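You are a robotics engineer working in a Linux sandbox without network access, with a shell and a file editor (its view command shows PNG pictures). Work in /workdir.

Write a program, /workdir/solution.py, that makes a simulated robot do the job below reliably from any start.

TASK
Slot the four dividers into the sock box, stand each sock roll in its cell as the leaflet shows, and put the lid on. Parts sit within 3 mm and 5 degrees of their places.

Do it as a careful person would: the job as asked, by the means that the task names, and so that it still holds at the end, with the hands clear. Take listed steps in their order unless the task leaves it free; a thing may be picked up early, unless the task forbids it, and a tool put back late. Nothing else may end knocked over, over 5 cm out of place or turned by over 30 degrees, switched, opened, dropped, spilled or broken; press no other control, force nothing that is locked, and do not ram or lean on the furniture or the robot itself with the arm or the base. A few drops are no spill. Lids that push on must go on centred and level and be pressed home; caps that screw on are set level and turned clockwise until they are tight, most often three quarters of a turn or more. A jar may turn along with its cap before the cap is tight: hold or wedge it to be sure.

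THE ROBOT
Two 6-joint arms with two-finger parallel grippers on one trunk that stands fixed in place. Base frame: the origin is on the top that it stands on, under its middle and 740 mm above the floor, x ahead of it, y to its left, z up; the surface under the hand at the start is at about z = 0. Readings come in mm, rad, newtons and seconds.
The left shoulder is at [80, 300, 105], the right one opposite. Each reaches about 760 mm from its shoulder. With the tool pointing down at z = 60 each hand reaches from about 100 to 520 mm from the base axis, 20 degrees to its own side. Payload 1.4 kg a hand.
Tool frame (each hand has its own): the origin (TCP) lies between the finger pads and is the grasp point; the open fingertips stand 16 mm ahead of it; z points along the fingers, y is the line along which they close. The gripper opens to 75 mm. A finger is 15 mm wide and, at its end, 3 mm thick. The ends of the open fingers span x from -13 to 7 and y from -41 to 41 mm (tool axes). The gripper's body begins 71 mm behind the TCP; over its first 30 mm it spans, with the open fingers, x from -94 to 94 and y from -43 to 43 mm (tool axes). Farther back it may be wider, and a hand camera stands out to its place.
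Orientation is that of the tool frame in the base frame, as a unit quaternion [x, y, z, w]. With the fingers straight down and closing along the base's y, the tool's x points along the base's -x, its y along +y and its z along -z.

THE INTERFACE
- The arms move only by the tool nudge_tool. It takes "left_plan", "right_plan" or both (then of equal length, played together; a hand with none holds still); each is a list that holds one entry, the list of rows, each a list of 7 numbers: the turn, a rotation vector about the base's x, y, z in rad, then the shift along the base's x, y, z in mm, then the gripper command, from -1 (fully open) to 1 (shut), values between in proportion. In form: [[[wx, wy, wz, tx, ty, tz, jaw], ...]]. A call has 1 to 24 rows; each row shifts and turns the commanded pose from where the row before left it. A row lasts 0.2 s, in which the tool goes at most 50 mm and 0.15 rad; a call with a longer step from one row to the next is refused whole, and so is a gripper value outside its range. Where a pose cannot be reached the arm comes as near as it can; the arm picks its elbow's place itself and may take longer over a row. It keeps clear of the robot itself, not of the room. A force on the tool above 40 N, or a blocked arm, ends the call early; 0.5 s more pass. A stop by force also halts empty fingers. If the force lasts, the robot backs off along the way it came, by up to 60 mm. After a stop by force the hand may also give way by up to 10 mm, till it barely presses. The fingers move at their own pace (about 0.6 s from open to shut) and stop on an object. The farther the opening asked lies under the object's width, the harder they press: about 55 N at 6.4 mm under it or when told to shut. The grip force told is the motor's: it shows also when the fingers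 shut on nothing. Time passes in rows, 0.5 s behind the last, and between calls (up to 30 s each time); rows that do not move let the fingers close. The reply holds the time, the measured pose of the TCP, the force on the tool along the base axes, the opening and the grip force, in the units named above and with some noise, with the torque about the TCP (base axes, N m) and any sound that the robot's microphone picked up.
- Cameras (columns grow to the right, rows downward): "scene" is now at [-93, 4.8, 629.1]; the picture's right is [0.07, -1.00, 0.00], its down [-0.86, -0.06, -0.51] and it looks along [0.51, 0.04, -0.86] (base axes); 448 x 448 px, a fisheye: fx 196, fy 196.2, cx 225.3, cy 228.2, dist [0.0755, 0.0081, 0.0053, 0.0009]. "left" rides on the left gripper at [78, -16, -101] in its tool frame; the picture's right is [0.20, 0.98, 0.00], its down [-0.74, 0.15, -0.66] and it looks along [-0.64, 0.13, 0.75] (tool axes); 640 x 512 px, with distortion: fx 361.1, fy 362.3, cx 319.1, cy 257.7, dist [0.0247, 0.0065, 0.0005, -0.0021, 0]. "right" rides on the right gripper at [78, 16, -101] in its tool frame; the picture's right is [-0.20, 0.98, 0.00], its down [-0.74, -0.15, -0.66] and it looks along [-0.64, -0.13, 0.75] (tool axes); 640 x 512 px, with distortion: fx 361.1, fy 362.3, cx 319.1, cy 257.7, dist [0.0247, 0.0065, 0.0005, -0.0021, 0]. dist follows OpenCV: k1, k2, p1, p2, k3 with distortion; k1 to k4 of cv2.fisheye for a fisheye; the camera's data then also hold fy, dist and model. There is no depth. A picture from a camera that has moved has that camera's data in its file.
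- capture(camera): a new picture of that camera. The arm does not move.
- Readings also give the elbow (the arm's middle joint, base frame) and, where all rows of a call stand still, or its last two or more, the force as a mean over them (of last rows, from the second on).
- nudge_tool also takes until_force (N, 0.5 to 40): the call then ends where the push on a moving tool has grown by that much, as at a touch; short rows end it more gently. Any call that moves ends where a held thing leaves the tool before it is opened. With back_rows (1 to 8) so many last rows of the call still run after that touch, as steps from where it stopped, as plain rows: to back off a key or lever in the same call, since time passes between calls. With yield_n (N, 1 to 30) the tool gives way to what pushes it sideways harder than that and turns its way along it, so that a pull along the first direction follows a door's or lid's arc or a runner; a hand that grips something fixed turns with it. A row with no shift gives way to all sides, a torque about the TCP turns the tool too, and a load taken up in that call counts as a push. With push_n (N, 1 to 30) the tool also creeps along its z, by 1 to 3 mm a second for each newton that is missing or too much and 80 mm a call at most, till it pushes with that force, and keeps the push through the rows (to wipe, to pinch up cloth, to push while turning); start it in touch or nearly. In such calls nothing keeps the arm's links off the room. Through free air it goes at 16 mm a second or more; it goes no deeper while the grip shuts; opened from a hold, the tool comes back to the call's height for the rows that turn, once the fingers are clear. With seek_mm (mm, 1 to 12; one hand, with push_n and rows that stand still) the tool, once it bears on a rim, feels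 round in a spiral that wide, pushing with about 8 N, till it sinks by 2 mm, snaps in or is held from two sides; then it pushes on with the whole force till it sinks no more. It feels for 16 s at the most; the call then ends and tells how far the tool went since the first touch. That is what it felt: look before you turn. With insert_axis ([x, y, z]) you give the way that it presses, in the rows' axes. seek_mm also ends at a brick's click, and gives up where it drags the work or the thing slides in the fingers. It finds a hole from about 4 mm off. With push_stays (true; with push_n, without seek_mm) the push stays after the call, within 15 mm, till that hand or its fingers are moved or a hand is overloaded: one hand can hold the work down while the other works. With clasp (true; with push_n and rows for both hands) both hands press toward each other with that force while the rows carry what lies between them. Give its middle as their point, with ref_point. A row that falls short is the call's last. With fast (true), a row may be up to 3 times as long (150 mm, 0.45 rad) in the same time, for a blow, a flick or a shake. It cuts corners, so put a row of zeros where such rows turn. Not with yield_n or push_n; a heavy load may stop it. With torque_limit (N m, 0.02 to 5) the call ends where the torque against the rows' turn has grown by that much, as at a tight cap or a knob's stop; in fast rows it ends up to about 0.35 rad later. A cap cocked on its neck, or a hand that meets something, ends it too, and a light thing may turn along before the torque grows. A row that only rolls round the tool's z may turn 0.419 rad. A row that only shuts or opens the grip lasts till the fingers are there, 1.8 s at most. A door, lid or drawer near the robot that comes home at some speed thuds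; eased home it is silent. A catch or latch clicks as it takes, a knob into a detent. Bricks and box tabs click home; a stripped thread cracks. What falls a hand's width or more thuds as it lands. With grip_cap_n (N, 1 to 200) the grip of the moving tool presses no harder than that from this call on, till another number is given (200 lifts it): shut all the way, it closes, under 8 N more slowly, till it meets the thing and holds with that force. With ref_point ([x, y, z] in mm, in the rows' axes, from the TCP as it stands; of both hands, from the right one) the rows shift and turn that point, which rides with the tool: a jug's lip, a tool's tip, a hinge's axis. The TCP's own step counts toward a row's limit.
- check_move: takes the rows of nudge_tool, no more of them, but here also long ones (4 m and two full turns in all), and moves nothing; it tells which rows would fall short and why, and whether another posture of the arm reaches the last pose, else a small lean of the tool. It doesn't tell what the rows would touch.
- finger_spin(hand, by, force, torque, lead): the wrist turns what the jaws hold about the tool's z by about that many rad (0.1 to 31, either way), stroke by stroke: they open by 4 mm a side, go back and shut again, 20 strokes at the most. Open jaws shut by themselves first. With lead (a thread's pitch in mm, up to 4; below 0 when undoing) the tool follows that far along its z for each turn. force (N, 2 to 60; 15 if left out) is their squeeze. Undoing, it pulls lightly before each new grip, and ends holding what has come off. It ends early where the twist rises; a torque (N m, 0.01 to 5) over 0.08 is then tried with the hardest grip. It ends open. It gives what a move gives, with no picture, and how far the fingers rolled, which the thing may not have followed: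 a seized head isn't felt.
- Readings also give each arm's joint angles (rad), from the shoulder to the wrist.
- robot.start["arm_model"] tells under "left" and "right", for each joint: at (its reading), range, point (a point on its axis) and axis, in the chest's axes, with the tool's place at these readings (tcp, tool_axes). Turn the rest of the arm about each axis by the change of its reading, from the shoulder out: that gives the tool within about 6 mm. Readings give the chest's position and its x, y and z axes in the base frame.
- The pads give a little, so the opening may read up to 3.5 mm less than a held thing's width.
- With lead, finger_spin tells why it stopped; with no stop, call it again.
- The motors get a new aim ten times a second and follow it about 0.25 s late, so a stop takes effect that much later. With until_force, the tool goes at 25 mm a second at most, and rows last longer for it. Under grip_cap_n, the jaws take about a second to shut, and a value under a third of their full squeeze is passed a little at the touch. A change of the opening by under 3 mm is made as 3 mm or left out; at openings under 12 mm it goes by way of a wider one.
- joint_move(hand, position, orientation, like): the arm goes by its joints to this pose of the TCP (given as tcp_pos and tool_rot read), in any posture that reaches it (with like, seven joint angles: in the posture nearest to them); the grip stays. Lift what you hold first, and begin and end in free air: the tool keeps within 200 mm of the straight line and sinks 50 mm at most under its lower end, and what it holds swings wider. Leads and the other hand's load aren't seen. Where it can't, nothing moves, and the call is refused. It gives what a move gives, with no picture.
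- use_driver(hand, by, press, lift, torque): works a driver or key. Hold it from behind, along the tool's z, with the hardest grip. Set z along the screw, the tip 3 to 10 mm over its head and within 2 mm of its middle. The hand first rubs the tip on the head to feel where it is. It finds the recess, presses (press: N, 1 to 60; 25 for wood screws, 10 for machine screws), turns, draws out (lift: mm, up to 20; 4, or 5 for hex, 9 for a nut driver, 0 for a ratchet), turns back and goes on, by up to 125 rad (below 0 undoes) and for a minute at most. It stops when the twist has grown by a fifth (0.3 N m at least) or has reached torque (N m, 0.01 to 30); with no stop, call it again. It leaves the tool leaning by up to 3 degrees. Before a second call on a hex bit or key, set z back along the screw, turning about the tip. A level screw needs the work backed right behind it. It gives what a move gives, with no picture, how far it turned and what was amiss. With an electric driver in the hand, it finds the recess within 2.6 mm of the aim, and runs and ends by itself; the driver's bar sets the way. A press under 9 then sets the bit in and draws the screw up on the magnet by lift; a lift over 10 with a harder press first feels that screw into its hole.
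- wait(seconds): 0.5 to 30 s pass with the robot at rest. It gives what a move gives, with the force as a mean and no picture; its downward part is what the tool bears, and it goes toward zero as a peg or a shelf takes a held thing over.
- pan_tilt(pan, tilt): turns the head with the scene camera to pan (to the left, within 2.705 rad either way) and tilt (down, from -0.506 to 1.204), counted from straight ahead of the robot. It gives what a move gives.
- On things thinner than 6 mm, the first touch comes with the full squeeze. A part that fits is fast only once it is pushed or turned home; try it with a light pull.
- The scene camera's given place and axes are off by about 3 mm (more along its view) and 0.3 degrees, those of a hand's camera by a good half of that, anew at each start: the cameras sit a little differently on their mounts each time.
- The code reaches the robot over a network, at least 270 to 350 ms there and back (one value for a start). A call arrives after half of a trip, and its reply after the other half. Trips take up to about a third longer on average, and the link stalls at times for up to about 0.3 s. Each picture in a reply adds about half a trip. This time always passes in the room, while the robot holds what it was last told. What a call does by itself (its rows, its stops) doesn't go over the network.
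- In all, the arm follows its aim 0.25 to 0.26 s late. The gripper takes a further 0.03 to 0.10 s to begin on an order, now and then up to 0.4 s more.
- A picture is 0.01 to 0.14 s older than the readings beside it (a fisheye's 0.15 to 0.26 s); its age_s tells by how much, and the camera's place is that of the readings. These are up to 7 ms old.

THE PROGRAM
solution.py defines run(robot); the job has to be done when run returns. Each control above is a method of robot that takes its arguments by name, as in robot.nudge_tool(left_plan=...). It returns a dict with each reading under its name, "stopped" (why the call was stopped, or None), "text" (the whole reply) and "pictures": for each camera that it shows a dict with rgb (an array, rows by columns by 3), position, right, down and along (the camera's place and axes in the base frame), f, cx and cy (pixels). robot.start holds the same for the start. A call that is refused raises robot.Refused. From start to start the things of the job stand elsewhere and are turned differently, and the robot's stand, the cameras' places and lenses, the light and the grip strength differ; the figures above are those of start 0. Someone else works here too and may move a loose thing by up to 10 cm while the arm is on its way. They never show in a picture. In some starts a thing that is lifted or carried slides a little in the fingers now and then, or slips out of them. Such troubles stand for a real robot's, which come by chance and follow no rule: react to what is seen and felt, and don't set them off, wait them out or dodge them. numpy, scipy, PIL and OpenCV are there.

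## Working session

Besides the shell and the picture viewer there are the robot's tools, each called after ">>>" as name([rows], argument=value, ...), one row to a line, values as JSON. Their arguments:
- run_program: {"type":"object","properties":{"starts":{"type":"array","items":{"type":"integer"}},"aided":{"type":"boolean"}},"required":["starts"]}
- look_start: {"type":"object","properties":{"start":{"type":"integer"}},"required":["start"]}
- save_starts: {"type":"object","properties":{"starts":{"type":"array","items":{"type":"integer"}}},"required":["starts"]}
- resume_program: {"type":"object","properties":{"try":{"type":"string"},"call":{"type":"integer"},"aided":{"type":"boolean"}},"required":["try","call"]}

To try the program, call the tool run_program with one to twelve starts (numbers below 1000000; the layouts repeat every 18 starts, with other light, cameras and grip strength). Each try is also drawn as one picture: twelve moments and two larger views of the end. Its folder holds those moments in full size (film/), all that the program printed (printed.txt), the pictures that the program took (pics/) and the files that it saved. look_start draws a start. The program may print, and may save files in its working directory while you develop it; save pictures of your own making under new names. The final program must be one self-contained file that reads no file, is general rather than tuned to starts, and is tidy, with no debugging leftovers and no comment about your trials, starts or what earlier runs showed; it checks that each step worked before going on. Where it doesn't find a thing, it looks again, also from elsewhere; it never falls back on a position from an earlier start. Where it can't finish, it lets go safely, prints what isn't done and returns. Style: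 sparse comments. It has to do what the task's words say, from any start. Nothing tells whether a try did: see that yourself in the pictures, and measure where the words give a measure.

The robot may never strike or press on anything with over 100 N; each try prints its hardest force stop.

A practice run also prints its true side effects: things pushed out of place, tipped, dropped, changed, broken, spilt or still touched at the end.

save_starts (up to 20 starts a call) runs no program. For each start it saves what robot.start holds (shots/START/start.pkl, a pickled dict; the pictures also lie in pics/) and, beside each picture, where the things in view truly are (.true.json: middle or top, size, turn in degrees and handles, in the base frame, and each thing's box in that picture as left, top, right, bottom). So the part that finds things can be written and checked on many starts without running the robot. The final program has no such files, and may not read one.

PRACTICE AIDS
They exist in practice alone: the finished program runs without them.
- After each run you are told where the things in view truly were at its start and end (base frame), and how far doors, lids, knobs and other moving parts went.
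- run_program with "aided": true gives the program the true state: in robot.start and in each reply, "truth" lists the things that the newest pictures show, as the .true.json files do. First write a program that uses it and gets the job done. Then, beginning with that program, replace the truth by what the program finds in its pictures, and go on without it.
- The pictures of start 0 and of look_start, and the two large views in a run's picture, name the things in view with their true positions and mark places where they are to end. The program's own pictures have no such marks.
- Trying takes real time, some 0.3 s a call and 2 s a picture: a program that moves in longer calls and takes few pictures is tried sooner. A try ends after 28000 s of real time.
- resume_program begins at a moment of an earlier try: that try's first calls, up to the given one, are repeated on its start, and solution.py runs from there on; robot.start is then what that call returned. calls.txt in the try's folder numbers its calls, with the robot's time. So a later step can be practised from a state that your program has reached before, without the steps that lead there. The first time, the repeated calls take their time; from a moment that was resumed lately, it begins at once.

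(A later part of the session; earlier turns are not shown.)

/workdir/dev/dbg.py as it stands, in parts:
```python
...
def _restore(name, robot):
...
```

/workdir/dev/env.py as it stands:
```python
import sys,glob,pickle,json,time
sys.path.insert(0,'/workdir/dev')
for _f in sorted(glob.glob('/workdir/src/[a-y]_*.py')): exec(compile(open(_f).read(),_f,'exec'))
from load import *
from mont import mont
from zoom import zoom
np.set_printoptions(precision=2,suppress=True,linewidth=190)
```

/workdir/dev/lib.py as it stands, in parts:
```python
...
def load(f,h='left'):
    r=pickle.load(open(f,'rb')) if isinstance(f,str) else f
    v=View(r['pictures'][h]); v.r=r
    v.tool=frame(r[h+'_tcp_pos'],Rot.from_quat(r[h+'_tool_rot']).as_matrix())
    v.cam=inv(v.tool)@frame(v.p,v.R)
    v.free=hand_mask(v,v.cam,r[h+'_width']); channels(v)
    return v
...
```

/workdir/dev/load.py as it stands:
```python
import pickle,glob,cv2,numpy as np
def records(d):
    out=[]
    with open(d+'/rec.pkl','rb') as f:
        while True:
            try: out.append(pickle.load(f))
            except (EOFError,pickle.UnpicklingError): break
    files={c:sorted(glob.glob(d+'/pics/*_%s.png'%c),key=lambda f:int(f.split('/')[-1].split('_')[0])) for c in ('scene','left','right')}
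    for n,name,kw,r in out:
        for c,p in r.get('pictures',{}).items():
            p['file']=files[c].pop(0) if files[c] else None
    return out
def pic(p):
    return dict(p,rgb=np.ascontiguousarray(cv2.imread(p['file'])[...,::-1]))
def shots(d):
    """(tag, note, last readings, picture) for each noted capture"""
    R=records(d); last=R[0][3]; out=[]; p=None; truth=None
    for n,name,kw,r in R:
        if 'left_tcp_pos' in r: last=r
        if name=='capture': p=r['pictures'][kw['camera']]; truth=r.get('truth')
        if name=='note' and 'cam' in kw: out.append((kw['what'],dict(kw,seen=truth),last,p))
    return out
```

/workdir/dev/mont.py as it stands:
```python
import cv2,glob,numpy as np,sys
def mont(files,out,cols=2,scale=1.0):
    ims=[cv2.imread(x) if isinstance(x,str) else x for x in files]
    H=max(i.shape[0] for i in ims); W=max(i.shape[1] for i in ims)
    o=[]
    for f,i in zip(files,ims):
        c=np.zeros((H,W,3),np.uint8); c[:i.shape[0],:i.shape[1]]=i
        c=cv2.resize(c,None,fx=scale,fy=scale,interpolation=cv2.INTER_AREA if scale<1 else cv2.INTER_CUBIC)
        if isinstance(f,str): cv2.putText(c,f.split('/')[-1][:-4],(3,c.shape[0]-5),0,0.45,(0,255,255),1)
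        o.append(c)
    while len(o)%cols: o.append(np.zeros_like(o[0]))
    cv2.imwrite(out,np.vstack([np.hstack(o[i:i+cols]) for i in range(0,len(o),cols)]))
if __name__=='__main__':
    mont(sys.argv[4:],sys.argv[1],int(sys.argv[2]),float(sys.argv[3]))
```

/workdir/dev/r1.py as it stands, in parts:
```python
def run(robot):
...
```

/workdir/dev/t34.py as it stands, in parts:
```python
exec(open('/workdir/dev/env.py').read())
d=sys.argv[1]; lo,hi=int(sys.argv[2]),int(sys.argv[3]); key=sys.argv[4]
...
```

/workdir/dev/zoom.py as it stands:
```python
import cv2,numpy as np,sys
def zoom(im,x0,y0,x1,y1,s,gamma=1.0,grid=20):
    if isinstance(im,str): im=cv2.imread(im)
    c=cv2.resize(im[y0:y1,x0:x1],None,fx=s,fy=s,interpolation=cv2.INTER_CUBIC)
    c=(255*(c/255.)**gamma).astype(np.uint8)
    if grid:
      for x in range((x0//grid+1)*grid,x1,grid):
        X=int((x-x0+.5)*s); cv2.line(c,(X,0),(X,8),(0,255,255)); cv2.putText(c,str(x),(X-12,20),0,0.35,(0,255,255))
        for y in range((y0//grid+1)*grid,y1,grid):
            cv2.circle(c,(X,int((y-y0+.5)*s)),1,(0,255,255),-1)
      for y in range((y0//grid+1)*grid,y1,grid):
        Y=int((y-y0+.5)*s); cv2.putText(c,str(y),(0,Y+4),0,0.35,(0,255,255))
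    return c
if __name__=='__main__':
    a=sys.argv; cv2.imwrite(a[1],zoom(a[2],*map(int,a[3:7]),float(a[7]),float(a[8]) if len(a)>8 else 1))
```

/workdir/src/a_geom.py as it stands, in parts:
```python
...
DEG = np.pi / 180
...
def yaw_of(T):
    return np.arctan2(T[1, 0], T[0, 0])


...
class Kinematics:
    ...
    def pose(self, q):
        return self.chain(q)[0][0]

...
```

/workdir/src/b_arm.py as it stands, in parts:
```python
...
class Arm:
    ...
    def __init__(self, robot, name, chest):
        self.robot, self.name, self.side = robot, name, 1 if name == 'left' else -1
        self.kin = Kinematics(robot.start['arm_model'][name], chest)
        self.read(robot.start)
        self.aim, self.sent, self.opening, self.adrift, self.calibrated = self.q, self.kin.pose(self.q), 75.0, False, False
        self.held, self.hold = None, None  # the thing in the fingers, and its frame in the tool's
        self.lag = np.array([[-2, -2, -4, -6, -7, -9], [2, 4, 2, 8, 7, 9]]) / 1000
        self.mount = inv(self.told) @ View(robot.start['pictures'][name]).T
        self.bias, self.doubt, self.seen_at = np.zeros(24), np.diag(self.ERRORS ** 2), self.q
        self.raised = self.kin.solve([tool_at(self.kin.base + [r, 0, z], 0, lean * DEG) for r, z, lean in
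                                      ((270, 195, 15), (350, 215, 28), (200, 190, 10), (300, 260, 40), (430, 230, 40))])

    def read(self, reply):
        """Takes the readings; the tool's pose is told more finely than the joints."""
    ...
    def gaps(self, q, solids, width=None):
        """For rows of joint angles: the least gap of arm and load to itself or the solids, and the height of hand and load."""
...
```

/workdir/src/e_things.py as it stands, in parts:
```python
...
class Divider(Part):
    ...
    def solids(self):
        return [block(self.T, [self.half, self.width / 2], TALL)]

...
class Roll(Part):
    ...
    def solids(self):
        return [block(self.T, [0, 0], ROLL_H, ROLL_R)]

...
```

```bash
            k = np.where(self.unseen, self.hints + 0.2 * (far == (arm is self.right)), -9).argmax()
            P, arm = GROUND.reshape(-1, 3)[k], self.arms[int(far.flat[k])]
            self.unseen &= np.linalg.norm(GROUND - P, axis=2) > 40
            self.calibrate(arm)
            with suppress(NoView):
                self.view(arm, P + Z * ROLL_H, dist=240, angle=27)

    def pick_roll(self, name, T):
        self.find_rolls()
        roll = next((roll for roll in self.loose(Roll) if roll.name == name), None)
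        if roll and (cost := self.choose(self.left, roll, T, roll.lift)[0]) > 75:
            self.relay(roll, cost - 20)
        return roll

    def relay(self, roll, limit):
        """Moves a roll to a free spot that the left arm reaches well, if that costs less than the limit."""
        P = GROUND[::6, ::6][(self.top & ~self.unseen)[::6, ::6]]
        reach = np.linalg.norm(P - self.left.kin.base, axis=1)
        room = np.min([solid.gap(P + Z * 5) for solid in self.solids(self.left, roll) + [block(self.box, BOX, RIM), post(self.rack, 130, 20)]], 0)
        P = P[(reach > 250) & (reach < 440) & (room > ROLL_R + 45)]
        options = [(self.choose(arm, roll, frame(p), 15)[0], arm, frame(p)) for arm in self.arms
                   for p in P[np.argsort(np.linalg.norm(P - (arm.kin.base + roll.T[:3, 3]) / 2, axis=1))[:12:4]]]
        cost, arm, T = min(options, key=lambda option: option[0], default=(np.inf, None, None))
        if cost < limit:
            self.calibrate(arm)
            self.carry(arm, self.take(arm, roll, T, 15))
            roll.T = T

    def stands(self, arm, roll):
        T = self.box @ roll.seat
        view = self.view(arm, apply(self.box, roll.seat[:3, 3] * [0.7, 0.7, 0] + Z * (FLOOR + ROLL_H)), dist=230, need_box=True)
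        found = spirals(view, shifted(T, Z * ROLL_H), 25)
        if not found:
            raise Trouble(f'the {roll} is not seen in its cell')
        roll.T = frame(found[0][0] - Z * ROLL_H, T[:3, :3])
        return np.linalg.norm((roll.T - T)[:3, 3]) < (2.0 if roll.checked else 1.4)

    # ---- lid

    def pick_lid(self, name, T):
        for lid in self.loose(Lid):
            for _ in range(3):
                self.locate(lid, self.view(self.left, apply(lid.T, Z * LID_TOP), dist=330, angle=25))
                if self.choose(self.left, lid, T, lid.lift)[1] is not None:
                    break
                self.drag(self.left, lid)
            return lid

    def drag(self, arm, lid):
        """Pulls the lid nearer, with the shut fingers hooked behind a corner of its frame."""
        def tool(p, twirl):
            out = (p - arm.kin.base) * [1, 1, 0]
            lean = np.clip(np.linalg.norm(out) - 430, 0, 225) / 4.5 * DEG
            return tool_at(p, np.arctan2(out[1], out[0]), lean) @ upright(-Z * (16 + 4 * lean), twirl)

        pulls, solids = [], self.solids(arm, lid)
        for a in apply(lid.T, level(grid([1, -1], [1, -1]) * (BOX - LID_BAR - 12), LID_TOP)):
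            for heading, length in grid(np.arange(-60, 61, 15) * DEG, [70, 100, 130, 160]):
                b = a + length * rot(Z * heading) @ unit((a - lid.T[:3, 3]) * [1, 1, 0])
                T = upright(b, heading - 2 * np.arctan(np.tan(heading / 2) * np.exp(-length / 290))) @ frame(-a) @ lid.T
                if min(solid.gap(apply(T, lid.balls[:, :3])).min() for solid in solids + [post(self.rack, 80, 20)]) > 25:
                    pulls.append((max(np.linalg.norm(T[:3, 3] - arm.kin.base), 560) + length / 10, a, b, T))
        for _, a, b, T in sorted(pulls, key=lambda pull: pull[0]):
            for twirl in np.array([0, 45, -45, 90, -90]) * DEG:
                q = arm.solve([tool(p, twirl) for p in np.linspace(a, b, 9)])
                if arm.kin.margin(q).min() > 0.06 and arm.gaps(q, solids + lid.solids()[1:], 0.0)[:, 0].min() > 10:
                    way = arm.way_up(tool(a, twirl), 80)
                    self.travel(arm, way[-1])
                    arm.grip(0.0)
                    arm.follow(way[-2:0:-1], 15)
                    depth = arm.sink(tool(a, twirl), np.arange(8, -16, -2), 2) - 2
                    for p in np.linspace(a, b, 17)[1:]:
                        arm.glide(tool(p + Z * depth, twirl), 4, 0)
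                    lid.T = T
                    return arm.rise()
        raise Trouble('the lid is out of reach')

    def cover(self, arm, end):
        """Lowers the held lid centred and level and presses it home; it is kept in hand if it stays on the rim."""
        def tool(height):
            return shifted(end, Z * height) @ inv(arm.hold)

        arm.rise(100)
        self.travel(arm, arm.solve([tool(35)])[0])
        self.in_hand(arm, lid_edges, spread(2, 4))
        arm.glide(tool(30), 10)
        self.look(arm, need_box=True)
        arm.glide(tool(14), 8)
        self.in_hand(arm, lid_edges, spread(1.5, 2))
        arm.settle(tool(9), arm.hold[:3, 3], 0.5, 0.004, 8)
        if arm.sink(tool(0), [7, 5.5, 4, 2.5, 1, -1, -3, -5, -7, -9, -11, -13], 7) < 3.5:
            self.release(arm)

    def covers(self, arm, lid):
        T = self.box @ lid.seat
        fit = Fit(self.view(arm, apply(T, Z * LID_TOP)), lid_edges, T, spread(1.5, 4), 30)
        if fit.share < 0.65:
            raise Trouble('the lid is not seen on the box')
        lid.T = fit.T
        return np.linalg.norm((fit.T - T)[:3, 3]) < 2.2 and np.linalg.norm(rotvec((inv(T) @ fit.T)[:3, :3])) < 0.8 * DEG

    # ---- steps and setbacks

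    def assemble(self, kind, name, place):
        """Brings a part to its place in the box, and sets it anew till it is seen to sit there."""
        pick, put, sits = {Divider: (self.pick_divider, self.slot, self.slotted), Roll: (self.pick_roll, self.carry, self.stands),
                           Lid: (self.pick_lid, self.cover, self.covers)}[kind]
        arm, part = self.left, self.seated(place)
        self.calibrate(arm)
        if not part:
            if not (part := pick(name, self.box @ place)):
                raise Trouble(f'the {kind(name, place)} was not found')
            part.seat = inv(self.box) @ self.take(arm, part, self.box @ place, part.lift)
        for _ in range(7):
            if arm.held:
                put(arm, self.box @ part.seat)
            if not arm.held:
                if sits(arm, part):
                    part.checked = True
                    return
                self.hover(arm, part.T @ part.taken)
                self.grasp(arm, part, part.taken, min(part.opening, 58.0))
        raise Trouble(f'the {part} does not go into its place')

    def empty(self, arm):
        """Puts back what the hand still holds, and lifts it."""
        arm.read(self.robot.wait(seconds=1))
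        part = arm.held
        if arm.dropped():
            self.replace([part])
            arm.held = None
        elif part:
            if block(self.box, BOX, RIM).gap(part.origin[:3, 3] + Z) > 0:
                part.seat = None
            self.carry(arm, part.origin)
        arm.rise()

    def attempt(self, step, *args):
        """Tries a step, after each setback with empty hands and a new look over the table; tells whether it worked."""
        for setbacks in range(6):
            self.setbacks = setbacks
            try:
                if setbacks:
                    for arm in self.arms:
                        self.empty(arm)
                    self.survey()
                step(*args)
                return True
            except Exception as trouble:
                self.complain(trouble)
        return False

    def complain(self, trouble):
        print(f'Setback: {trouble}')

    def withdraw(self, arm):
        with suppress(Exception):
            self.empty(arm)
        with suppress(Exception):
            if arm.held:
                arm.sink(arm.pose(), np.arange(-4, -240, -4), 3)
                self.release(arm)
            self.park(arm)
''')
open('src/z_run.py','w').write('''

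def run(robot):
    job = Job(robot)
    if job.attempt(job.read_leaflet):
        rolls = [(Roll, name, cell) for name, cell in zip(job.plan, CELLS)]
        for step in SLOTS + rolls + rolls + [COVER]:
            if not job.attempt(job.assemble, *step) and not job.seated(step[2]):
                break
    for arm in job.arms:
        job.withdraw(arm)
    undone = [str(kind(name, place)) for kind, name, place in SLOTS + [(Roll, *r) for r in zip(job.plan or SOCKS, CELLS)] + [COVER]
              if not (job.seated(place) and job.seated(place).checked)]
    print('Not done: ' + ', '.join(undone) if undone else 'The box is filled and shut.')
''')
sub('src/a_geom.py','import cv2\n','from contextlib import suppress\n\nimport cv2\n')
E
cat > dev/dbg.py <<'E'


import sys as _sys, copy as _copy, traceback as _tb
np.set_printoptions(precision=1, suppress=True, linewidth=220)
_os.makedirs('dbg', exist_ok=True)
_LOG = open('log.txt', 'w')
def log(*a):
    print(*a, file=_LOG); _LOG.flush()
def _where(k=2):
    f, out = _sys._getframe(k), []
    while f is not None:
        if f.f_code.co_name in ('slot', 'slotted', 'stands', 'cover', 'covers', 'take', 'calibrate', 'read_leaflet', 'find_dividers', 'find_rolls', 'carry', 'drag', 'pick_lid', 'empty', 'grasp', 'relay', 'withdraw', 'rescue'): out.append('%s:%d' % (f.f_code.co_name, f.f_lineno))
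        f = f.f_back
    return '/'.join(out[::-1])
def _dump(job, name, light=False, **extra):
    def plain(o, drop=()): return {k: v for k, v in o.__dict__.items() if k not in ('robot', 'edges', 'kin', 'held', 'arms', 'parts', 'left', 'right', 'fixtures', 'fix') + drop}
    S = dict(job=plain(job, ('top', 'hints', 'unseen') if light else ()), things=[(type(t).__name__, plain(t)) for t in job.parts], fixtures=[s.__dict__ for s in job.fixtures],
             arms=[(plain(a, ('reply',) if light else ()), a.kin.__dict__, job.parts.index(a.held) if a.held in job.parts else None) for a in job.arms], **extra)
    _pickle.dump(S, open(name, 'wb'))
def _restore(name, robot):
    S = _pickle.load(open(name, 'rb'))
    def make(c, d):
        o = c.__new__(c); o.__dict__.update(d); return o
    job = make(Job, S['job']); job.robot = robot; job.fixtures = [make(Solid, d) for d in S['fixtures']]
    job.parts = [make(globals()[c], d) for c, d in S['things']]
    for t in job.parts:
        if isinstance(t, Divider): t.edges = Divider(t.name, t.T).edges
    job.arms = []
    for d, k, h in S['arms']:
        a = make(Arm, d); a.kin = make(Kinematics, k); a.robot = robot; a.held = None if h is None else job.parts[h]; job.arms.append(a)
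    job.left, job.right = job.arms
    return job, S
_views = []
_U = np.array([DEG] * 3 + [1] * 3)
def _draw():
    while _views:
        n, tag, v = _views.pop(0)
        im = (255 * (np.clip(v.rgb[..., ::-1], 0, 255) / 255) ** 0.8).astype(np.uint8).copy()
        for k, f in enumerate(getattr(v, 'fits', [])):
            if hasattr(f, 'uv'):
                for u, hh, vv in zip(f.uv, f.hit, f.free):
                    if vv: cv2.circle(im, tuple(int(x) for x in u.round()), 1, ((0, 255, 0) if f.model is box_edges else (255, 255, 0)) if hh else (0, 0, 255), -1)
        for r in getattr(v, 'rolls', []): cv2.circle(im, tuple(int(x) for x in v.project(r.T[:3, 3] + Z * ROLL_H)), 3, (255, 0, 255), -1)
        cv2.putText(im, '%d %s' % (n, tag), (5, 500), 0, 0.6, (255, 255, 255), 2)
        cv2.imwrite('dbg/%03d.jpg' % n, im)
_fit = Fit.__init__
def _dbg_fit(f, view, model, *a, **k):
    _fit(f, view, model, *a, **k); f.model = model
    view.__dict__.setdefault('fits', []).append(f)
    if model is not box_edges and not view.fisheye:
        log('     fit %s: hits %d share %.2f strain %.1f d' % (_where(), f.hits, f.share, f.strain), getattr(f, 'd', np.zeros(6)) / _U, 'sd', np.sqrt(np.diag(f.C)) / _U)
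Fit.__init__ = _dbg_fit
_look, _alook = Job.look, Arm.look
def _dbg_alook(self, *a):
    self._v = v = _alook(self, *a); return v
def _dbg_look(self, arm, *a, **k):
    _draw()
    n, tag = self.robot._n + 1, _where()
    _dump(self, 'dbg/%03d.pkl' % n, True, tag=tag, hand=arm.name)
    before = arm.pose()
    Arm.look = _dbg_alook
    try: return _look(self, arm, *a, **k)
    finally:
        v = arm.__dict__.pop('_v', None)
        if v:
            _views.append((n, tag, v)); f = (getattr(v, 'fits', None) or [None])[0]
            log('%3d %-5s %-30s' % (n, arm.name, tag), 'box %s hits %3d share %.2f strain %4.1f' % ('ok' if f.good else '--', f.hits, f.share, f.strain) if f else '', 'moved', (arm.pose() - before)[:3, 3], 'tcp', arm.pose()[:3, 3], 'w %.1f' % arm.width, 'rolls', len(self.loose(Roll)))
Job.look = _dbg_look
_settle = Arm.settle
def _dbg_settle(self, goal, *a, **k):
    n = self.robot._n; e0 = untwist(inv(self.pose()) @ goal)
    _settle(self, goal, *a, **k)
    log('     settle %s calls %d from' % (_where(), self.robot._n - n), e0 / _U, 'to', untwist(inv(self.pose()) @ goal) / _U, 'F', self.force)
Arm.settle = _dbg_settle
_glide = Arm.glide
def _dbg_glide(self, goal, *a, **k):
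    _glide(self, goal, *a, **k)
    log('     glide %d %s z %.1f left' % (self.robot._n, _where(), goal[2, 3]), untwist(inv(self.pose()) @ goal) / _U, 'F', self.force)
Arm.glide = _dbg_glide
_sink = Arm.sink
def _dbg_sink(self, *a, **k):
    r = _sink(self, *a, **k); log('     sink %s left %.1f' % (_where(), r), 'F', self.force); return r
Arm.sink = _dbg_sink
_choose = Job.choose
def _dbg_choose(self, arm, thing, *a, **k):
    t0 = _time.process_time(); r = _choose(self, arm, thing, *a, **k)
    if r[1] is None: log('     choose', arm.name, thing, thing.T[:3, 3], 'none')
    else:
        def yl(T): return '(yaw %.0f lean %.0f)' % (np.arctan2(-T[0, 1], T[1, 1]) / DEG, np.arccos(np.clip(-T[2, 2], -1, 1)) / DEG)
        log('     choose', arm.name, thing, thing.T[:3, 3], 'cost %.0f' % r[0], r[1][:3, 3], yl(thing.T @ r[1]), yl(r[2] @ r[1]), 't %.1f' % (_time.process_time() - t0))
    return r
Job.choose = _dbg_choose
def _wrap_check(name):
    f = getattr(Job, name)
    def g(self, arm, part):
        r = f(self, arm, part); e = untwist(inv(self.box @ part.seat) @ part.T) / _U
        log('CHECK', self.robot._n, part, r, (part.T - self.box @ part.seat)[:3, 3], e[:3]); return r
    setattr(Job, name, g)
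for _n in ('slotted', 'stands', 'covers'): _wrap_check(_n)
_complain = Job.complain
def _dbg_complain(self, t):
    _complain(self, t); _draw(); _dump(self, 'dbg/trouble_%03d.pkl_' % self.robot._n)
    log('TROUBLE', self.robot._n, repr(t), '/'.join('%s:%d' % (f.name, f.lineno) for f in _tb.extract_tb(t.__traceback__) if 'dbg' not in f.name))
Job.complain = _dbg_complain
def checkpoint(job, step):
    _draw(); _dump(job, 'cp_%03d.pkl' % job.robot._n, step=step); log('CHECKPOINT call', job.robot._n, 'step', step, 'cpu %.0f' % _time.process_time())
E
cat > dev/r1.py <<'E'

def run(robot):
    robot = Recorder(robot)
    opt = eval(open('/workdir/dev/opt.txt').read())
    if opt.get('resume'):
        job, S = _restore(opt['resume'], robot); first = S['step']
        for a in job.arms: a.read(robot.start)
    else: job, first = Job(robot), -1
    if first >= 0 or job.attempt(job.read_leaflet):
        log(job.plan)
        rolls = [(Roll, name, cell) for name, cell in zip(job.plan, CELLS)]
        for k, step in enumerate(SLOTS + rolls + rolls + [COVER]):
            if k >= first and k in opt.get('steps', range(99)):
                checkpoint(job, k)
                if not job.attempt(job.assemble, *step) and not job.seated(step[2]): log('GIVEN UP'); print('GIVEN UP', k); break
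    checkpoint(job, 99)
    for arm in job.arms: job.withdraw(arm)
    print('checked', sum(p.checked for p in job.parts), 'calls', robot._n); _draw()
E
echo '{}' > dev/opt.txt; sed -i 's/31), \[24, 24, 31\]/32), [24, 24, 32]/; s/frame(Z \* 31), \[24, 24, 31\]/frame(Z * 32), [24, 24, 32]/' dev/fake.py; grep -n "24, 24" dev/fake.py
cat > dev/fakeall.sh <<'E'
#!/bin/bash
export OMP_NUM_THREADS=1 OPENBLAS_NUM_THREADS=1; cd /workdir
printf '%s\n' "$@" | xargs -P2 -I{} sh -c 'python3 dev/fake.py {} > /tmp/f{}.txt 2>&1'
for k in "$@"; do echo "$k: $(grep -c 'release.*in box' /tmp/f$k.txt) in box, $(grep -c 'on table' /tmp/f$k.txt) on table; $(grep -v FAKE /tmp/f$k.txt | grep . | tail -2 | tr '\n' ' ' | cut -c1-160)"; grep TROUBLE /tmp/fake$k/log.txt | head -4 | cut -c1-200; done
E
./mk.sh dev/r1.py && time dev/fakeall.sh 9 6
```

```text
97:            if kind == 'roll': draw(U @ frame(Z * 32), [24, 24, 32], tone_rgb(SOCKS[n]), True, spiral)
9: 14 in box, 1 on table; checked 14 calls 499 done 9 time 871 cpu 37 
6: 14 in box, 2 on table; checked 14 calls 531 done 6 time 935 cpu 38 
real	0m40.100s
user	1m13.174s
sys	0m2.187s
```

```bash
cd /workdir && time dev/fakeall.sh 0 1 2 3 4 5 7 8 10 11 12 13 14 15 16 17
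```

```text
0: 14 in box, 2 on table; checked 14 calls 536 done 0 time 937 cpu 37 
1: 14 in box, 4 on table; checked 14 calls 593 done 1 time 1107 cpu 42 
2: 15 in box, 1 on table; checked 14 calls 535 done 2 time 921 cpu 37 
3: 14 in box, 2 on table; checked 14 calls 542 done 3 time 977 cpu 36 
4: 14 in box, 1 on table; checked 14 calls 503 done 4 time 871 cpu 32 
5: 0 in box, 0 on table; checked 0 calls 33 done 5 time 44 cpu 8 
TROUBLE 21 Trouble('no free way for the left arm') attempt:1447/assemble:1413/take:1174/hover:1165/travel:989/travel:446
TROUBLE 23 Trouble('no free way for the left arm') attempt:1446/survey:995/park:985/travel:446
TROUBLE 25 Trouble('no free way for the left arm') attempt:1446/survey:995/park:985/travel:446
TROUBLE 27 Trouble('no free way for the left arm') attempt:1446/survey:995/park:985/travel:446
7: 14 in box, 0 on table; checked 14 calls 468 done 7 time 798 cpu 28 
8: 14 in box, 4 on table; checked 14 calls 596 done 8 time 1018 cpu 48 
TROUBLE 78 Trouble('no free way for the left arm') attempt:1447/assemble:1416/slot:1262/show_end:1250/travel:989/travel:446
TROUBLE 110 Trouble('no free way for the left arm') attempt:1447/assemble:1416/slot:1262/show_end:1250/travel:989/travel:446
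TROUBLE 141 Trouble('no free way for the left arm') attempt:1447/assemble:1416/slot:1262/show_end:1250/travel:989/travel:446
10: 14 in box, 1 on table; checked 14 calls 506 done 10 time 884 cpu 35 
11: 14 in box, 1 on table; checked 14 calls 499 done 11 time 843 cpu 36 
TROUBLE 78 Trouble('no free way for the left arm') attempt:1447/assemble:1416/slot:1262/show_end:1250/travel:989/travel:446
12: 14 in box, 3 on table; checked 14 calls 554 done 12 time 998 cpu 38 
13: 14 in box, 2 on table; checked 14 calls 532 done 13 time 940 cpu 38 
14: 15 in box, 1 on table; checked 14 calls 522 done 14 time 907 cpu 36 
15: 14 in box, 3 on table; checked 14 calls 552 done 15 time 1000 cpu 38 
16: 6 in box, 0 on table; checked 6 calls 368 done 16 time 644 cpu 39 
TROUBLE 253 Trouble('the white roll is not where it was') attempt:1447/assemble:1413/take:1175/locate:1159
TROUBLE 286 Trouble('no free way for the left arm') attempt:1447/assemble:1411/pick_roll:1309/find_rolls:1306/view:1099/travel:989/travel:446
TROUBLE 319 Trouble('no free way for the left arm') attempt:1447/assemble:1411/pick_roll:1309/find_rolls:1306/view:1099/travel:989/travel:446
TROUBLE 362 Trouble('no free way for the right arm') attempt:1447/assemble:1411/pick_roll:1312/relay:1326/take:1174/hover:1165/travel:989/travel:446
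17: 14 in box, 0 on table; checked 14 calls 507 done 17 time 848 cpu 35 
TROUBLE 367 Trouble('the yellow roll is not where it was') attempt:1447/assemble:1413/take:1175/locate:1159
real	5m4.963s
user	9m10.702s
sys	0m16.737s
```

```bash
cd /workdir && cat > dev/off.py <<'E'
"""Offline access to the looks of a run."""
exec(open('/workdir/dev/env.py').read())
import os
_src=open('/workdir/dev/dbg.py').read(); _pickle=pickle
exec(_src[_src.index('def _restore'):_src.index('_views = []')])
class Rb:
    def __init__(s,p): s.p=p
    def capture(s,camera): return dict(pictures={camera:pic(s.p)})
def looks(d,match='',only=None):
    R={n:r for n,name,kw,r in records(d) if name=='capture'}
    cp=sorted(glob.glob(d+'/cp_*.pkl'))
    full=pickle.load(open(cp[0],'rb'))['job'] if cp else {}
    for f in sorted(glob.glob(d+'/dbg/[0-9]*.pkl'),key=lambda f:int(os.path.basename(f)[:-4])):
        n=int(os.path.basename(f)[:-4]); S=pickle.load(open(f,'rb'))
        if match in S['tag'] and n in R and (only is None or n in only):
            p=R[n]['pictures'][S['hand']]
            job,S=_restore(f,Rb(p))
            for k in ('top','hints','unseen'):
                if k in full: setattr(job,k,full[k].copy())
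            job.truth=R[n].get('truth'); job.file=p['file']
            yield n,S['tag'],job,[a for a in job.arms if a.name==S['hand']][0]
def marks(v,fits,box=None,k=3,gamma=0.8):
    im=(255*(np.clip(v.rgb[...,::-1],0,255)/255)**gamma).astype(np.uint8).copy()
    x0,y0,x1,y1=box or (0,0,640,512); im=cv2.resize(im[y0:y1,x0:x1],None,fx=k,fy=k,interpolation=cv2.INTER_CUBIC)
    for f in fits:
        if hasattr(f,'uv'):
            for u,hh,vv in zip(f.uv,f.hit,f.free):
                cv2.circle(im,tuple(int(x) for x in ((u-[x0,y0]+.5)*k-.5).round()),1,((255,255,0) if hh else (0,0,255)) if vv else (255,0,0),-1)
    return im
E
cat > dev/t42.py <<'E'
exec(open('/workdir/dev/off.py').read())
for f in sys.argv[1:]:
    job,S=_restore(f,None); print(f)
    for a in job.arms:
        so=job.solids(a); g=[a.gaps([a.q],[s])[0,0] for s in so]; k=int(np.argmin(g))
        print(' ',a.name,a.q,'tcp',a.pose()[:3,3],'held',a.held,'gaps',a.gaps([a.q],so)[0],'own',a.gaps([a.q],[])[0,0].round(),'nearest',so[k].T[:3,3],so[k].half)
    print('  ',[(str(p),*p.T[:2,3].round().astype(int).tolist(),round(yaw_of(p.T)/DEG)) for p in job.parts])
E
python3 dev/t42.py /tmp/fake5/dbg/trouble_021.pkl_ /tmp/fake8/dbg/trouble_078.pkl_ /tmp/fake11/dbg/trouble_078.pkl_ /tmp/fake16/dbg/trouble_{253,286,362}.pkl_ /tmp/fake17/dbg/trouble_367.pkl_; grep -B6 TROUBLE /tmp/fake5/log.txt | head -9 | cut -c1-200;  grep -B3 TROUBLE /tmp/fake1[67]/log.txt | cut -c1-200 | head -40
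```

```text
/tmp/fake5/dbg/trouble_021.pkl_
  left [-0.3   0.2   1.41  1.46  1.7   1.27] tcp [377.26 383.25 168.71] held None gaps [  9.35 151.73] own 60.0 nearest [134.39 409.86  32.  ] [129.   2.  24.]
  right [-2.18  0.19  1.31  0.94  1.57  0.  ] tcp [-187.5  -653.82  225.17] held None gaps [ 60.   208.27] own 60.0 nearest [-83.   0. 305.] [ 17.  15. 270.]
   [('box lid', 566, 556, -81), ('None roll', 330, -39, 0), ('None roll', 519, 178, 0), ('None roll', 496, 16, 0), ('long divider', 141, 483, 77), ('long divider', 379, 510, 94), ('short divider', 236, 492, 90), ('short divider', 202, 494, 90), ('long divider', 134, 410, 77)]
/tmp/fake8/dbg/trouble_078.pkl_
  left [-0.48  0.17  1.64  1.34  1.64  1.19] tcp [350.95 410.42 125.16] held long divider gaps [32.69 85.9 ] own 60.0 nearest [330.25 317.73  40.  ] [116.    3.5  40. ]
  right [-2.18  0.19  1.31  0.94  1.57  0.  ] tcp [-187.56 -653.95  225.26] held None gaps [ 60.   208.36] own 60.0 nearest [-83.   0. 305.] [ 17.  15. 270.]
   [('box lid', 558, 563, 50), ('None roll', 149, 88, 0), ('None roll', 312, -5, 0), ('long divider', 368, 184, -90), ('short divider', 199, 500, 90), ('short divider', 235, 494, 90), ('long divider', 344, 481, 96), ('None roll', 521, 146, 0), ('None roll', 521, -12, 0)]
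/tmp/fake11/dbg/trouble_078.pkl_
  left [-0.63  0.32  1.42  1.39  1.58  1.07] tcp [349.14 474.74 125.15] held long divider gaps [43.83 85.86] own 60.0 nearest [321.18 370.47  40.  ] [116.    3.5  40. ]
  right [-2.18  0.19  1.31  0.94  1.57  0.  ] tcp [-187.61 -653.99  225.26] held None gaps [ 60.   208.36] own 60.0 nearest [-83.   0. 305.] [ 17.  15. 270.]
   [('box lid', 521, 553, -5), ('None roll', 274, 31, 0), ('long divider', 342, 546, 96), ('long divider', 359, 237, -90), ('short divider', 190, 547, 91), ('short divider', 224, 545, 91), ('None roll', 489, 213, 0)]
/tmp/fake16/dbg/trouble_253.pkl_
  left [ 1.04  0.59  1.2   0.63  1.35 -0.21] tcp [ 325.56 -174.5   111.38] held None gaps [54.85 94.59] own 60.0 nearest [ 497.07 -178.55  122.63] [ 20.  210.  148.5]
  right [-2.18  0.19  1.31  0.94  1.57  0.  ] tcp [-187.96 -653.81  225.15] held None gaps [ 60.  208.3] own 60.0 nearest [-83.   0. 305.] [ 17.  15. 270.]
   [('box lid', 791, 250, 70), ('long divider', 336, 205, 45), ('short divider', 394, 210, -45), ('long divider', 389, 153, 45), ('short divider', 332, 148, -45), ('blue roll', 371, -91, 0), ('pink roll', 130, -162, 0), ('green roll', 227, -80, 0), ('yellow roll', 26, 167, 0), ('black roll', 477, 190, 90), ('grey roll', 415, 127, 60), ('teal roll', 208, -199, 0), ('red roll', 571, 136, 0)]
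/tmp/fake16/dbg/trouble_286.pkl_
  left [0.39 0.28 1.38 0.99 1.53 0.02] tcp [446.49 147.94 153.04] held None gaps [ 56.76 135.64] own 60.0 nearest [442.53  99.78  40.  ] [  3.5 137.   40. ]
  right [-2.18  0.19  1.31  0.94  1.57  0.  ] tcp [-187.96 -653.81  225.15] held None gaps [ 60.  208.3] own 60.0 nearest [-83.   0. 305.] [ 17.  15. 270.]
   [('long divider', 336, 205, 45), ('short divider', 394, 210, -45), ('long divider', 389, 153, 45), ('short divider', 332, 148, -45), ('black roll', 477, 190, 90), ('grey roll', 415, 127, 60), ('box lid', 791, 250, 70), ('pink roll', 130, -162, 0), ('teal roll', 208, -199, 0), ('green roll', 228, -81, 0), ('blue roll', 371, -91, 0), ('yellow roll', 26, 167, 0), ('red roll', 571, 136, 0)]
/tmp/fake16/dbg/trouble_362.pkl_
  left [-2.18  0.19  1.31  0.95  1.57 -0.  ] tcp [-187.85  639.1   220.43] held None gaps [ 60.18 201.83] own 60.0 nearest [-83.   0. 305.] [ 17.  15. 270.]
  right [1.29 0.5  0.99 1.43 2.01 1.11] tcp [220.22  94.06 172.51] held None gaps [ 59.18 155.04] own 59.0 nearest [-83.   0. 305.] [ 17.  15. 270.]
   [('long divider', 336, 205, 45), ('short divider', 394, 210, -45), ('long divider', 389, 153, 45), ('short divider', 332, 148, -45), ('black roll', 477, 190, 90), ('grey roll', 415, 127, 60), ('box lid', 791, 250, 70), ('pink roll', 130, -162, 0), ('teal roll', 208, -199, 0), ('green roll', 228, -81, 0), ('yellow roll', 26, 167, 0), ('red roll', 571, 136, 0), ('white roll', -56, -75, 0), ('blue roll', 371, -91, 0)]
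/tmp/fake17/dbg/trouble_367.pkl_
  left [-0.68  0.73  0.84  1.25  1.66  0.1 ] tcp [443.31 608.45 112.78] held None gaps [59.96 95.43] own 60.0 nearest [-83.   0. 305.] [ 17.  15. 270.]
  right [-2.18  0.19  1.31  0.94  1.57  0.  ] tcp [-187.97 -653.77  225.16] held None gaps [ 60.  208.3] own 60.0 nearest [-83.   0. 305.] [ 17.  15. 270.]
   [('box lid', 493, 699, 6), ('long divider', 364, 287, 90), ('long divider', 290, 287, -90), ('short divider', 327, 243, 0), ('short divider', 326, 331, 0), ('pink roll', 82, 104, 0), ('black roll', 401, 375, 90), ('grey roll', 401, 287, 75), ('white roll', 401, 199, -15), ('blue roll', 327, 375, 105), ('green roll', 327, 287, 75), ('teal roll', 327, 199, 30), ('red roll', 253, 375, 60)]
 19 left  find_dividers:1232             box -- hits   0 share 0.00 strain  0.0 moved [-0.   0.1  0. ] tcp [319.8 363.6 177.9] w 75.0 rolls 3
 21 left  find_dividers:1232             box -- hits   0 share 0.00 strain  0.0 moved [-0.  0.  0.] tcp [377.3 383.2 168.7] w 75.0 rolls 3
     choose left long divider [140.8 483.2   0. ] none
     choose left long divider [379.2 510.5   0. ] cost 38 [-71.   0.  39.] (yaw 94 lean 0) (yaw -90 lean 0) t 0.1
     choose left long divider [134.4 409.9   8. ] none
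     choose left long divider [379.2 510.5   0. ] cost 38 [-71.   0.  39.] (yaw 94 lean 0) (yaw -90 lean 0) t 0.1
TROUBLE 21 Trouble('no free way for the left arm') attempt:1447/assemble:1413/take:1174/hover:1165/travel:989/travel:446
TROUBLE 23 Trouble('no free way for the left arm') attempt:1446/survey:995/park:985/travel:446
TROUBLE 25 Trouble('no free way for the left arm') attempt:1446/survey:995/park:985/travel:446
/tmp/fake16/log.txt-     choose left white roll [ 333.2 -203.2    0. ] cost 41 [-1.2  4.6 51.5] (yaw -75 lean 40) (yaw -75 lean 40) t 0.3
/tmp/fake16/log.txt-     choose left white roll [ 333.2 -203.2    0. ] cost 41 [-1.2  4.6 51.5] (yaw -75 lean 40) (yaw -75 lean 40) t 0.3
/tmp/fake16/log.txt-253 left  take:1175                      box -- hits   0 share 0.00 strain  0.0 moved [-0.  -0.  -0.1] tcp [ 325.6 -174.5  111.4] w 75.0 rolls 7
/tmp/fake16/log.txt:TROUBLE 253 Trouble('the white roll is not where it was') attempt:1447/assemble:1413/take:1175/locate:1159
--
/tmp/fake16/log.txt-282 left  find_rolls:1306                box -- hits  12 share 1.00 strain  0.0 moved [-0. -0.  0.] tcp [310.2 -66.5 138.4] w 75.0 rolls 6
/tmp/fake16/log.txt-284 left  find_rolls:1306                box -- hits   0 share 0.00 strain  0.0 moved [-0.  0.  0.] tcp [ 36.3 188.  159.4] w 75.0 rolls 6
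/tmp/fake16/log.txt-286 left  find_rolls:1306                box ok hits 112 share 0.97 strain  0.0 moved [ 0.   0.1 -0. ] tcp [446.5 147.9 153. ] w 75.0 rolls 6
/tmp/fake16/log.txt:TROUBLE 286 Trouble('no free way for the left arm') attempt:1447/assemble:1411/pick_roll:1309/find_rolls:1306/view:1099/travel:989/travel:446
--
/tmp/fake16/log.txt-315 left  find_rolls:1306                box -- hits  16 share 1.00 strain  0.0 moved [ 0. -0.  0.] tcp [299.9 -56.6 121.6] w 75.0 rolls 6
/tmp/fake16/log.txt-317 left  find_rolls:1306                box -- hits   0 share 0.00 strain  0.0 moved [ 0. -0.  0.] tcp [ -4.6 156.5 155.5] w 75.0 rolls 6
/tmp/fake16/log.txt-319 left  find_rolls:1306                box ok hits 134 share 0.96 strain  0.0 moved [ 0.1  0.1 -0.1] tcp [424.1 177.5 161.7] w 75.0 rolls 6
/tmp/fake16/log.txt:TROUBLE 319 Trouble('no free way for the left arm') attempt:1447/assemble:1411/pick_roll:1309/find_rolls:1306/view:1099/travel:989/travel:446
--
/tmp/fake16/log.txt-360 right relay:1325/calibrate:1109      box ok hits 301 share 1.00 strain  3.2 moved [1.5 3.  1. ] tcp [331.3  31.  151. ] w 75.0 rolls 7
/tmp/fake16/log.txt-362 right relay:1325/calibrate:1109      box ok hits 316 share 1.00 strain  1.0 moved [-1.8  0.1  0.7] tcp [220.2  94.1 172.5] w 75.0 rolls 7
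/tmp/fake16/log.txt-     choose right white roll [-55.9 -74.6   0. ] cost 18 [ 1.7  1.  54. ] (yaw -150 lean 0) (yaw 75 lean 0) t 0.1
/tmp/fake16/log.txt:TROUBLE 362 Trouble('no free way for the right arm') attempt:1447/assemble:1411/pick_roll:1312/relay:1326/take:1174/hover:1165/travel:989/travel:446
/tmp/fake16/log.txt:TROUBLE 364 Trouble('no free way for the right arm') attempt:1446/survey:995/park:985/travel:446
/tmp/fake16/log.txt:TROUBLE 366 Trouble('no free way for the right arm') attempt:1446/survey:995/park:985/travel:446
--
/tmp/fake17/log.txt-     choose left yellow roll [463.6 628.6   0. ] cost 40 [-2.5 -2.5 53. ] (yaw 45 lean 20) (yaw 15 lean 20) t 0.3
/tmp/fake17/log.txt-     choose left yellow roll [463.6 628.6   0. ] cost 40 [-2.5 -2.5 53. ] (yaw 45 lean 20) (yaw 15 lean 20) t 0.3
/tmp/fake17/log.txt-367 left  take:1175                      box -- hits   0 share 0.00 strain  0.0 moved [ 0.   0.  -0.1] tcp [443.3 608.4 112.8] w 75.0 rolls 1
/tmp/fake17/log.txt:TROUBLE 367 Trouble('the yellow roll is not where it was') attempt:1447/assemble:1413/take:1175/locate:1159
```

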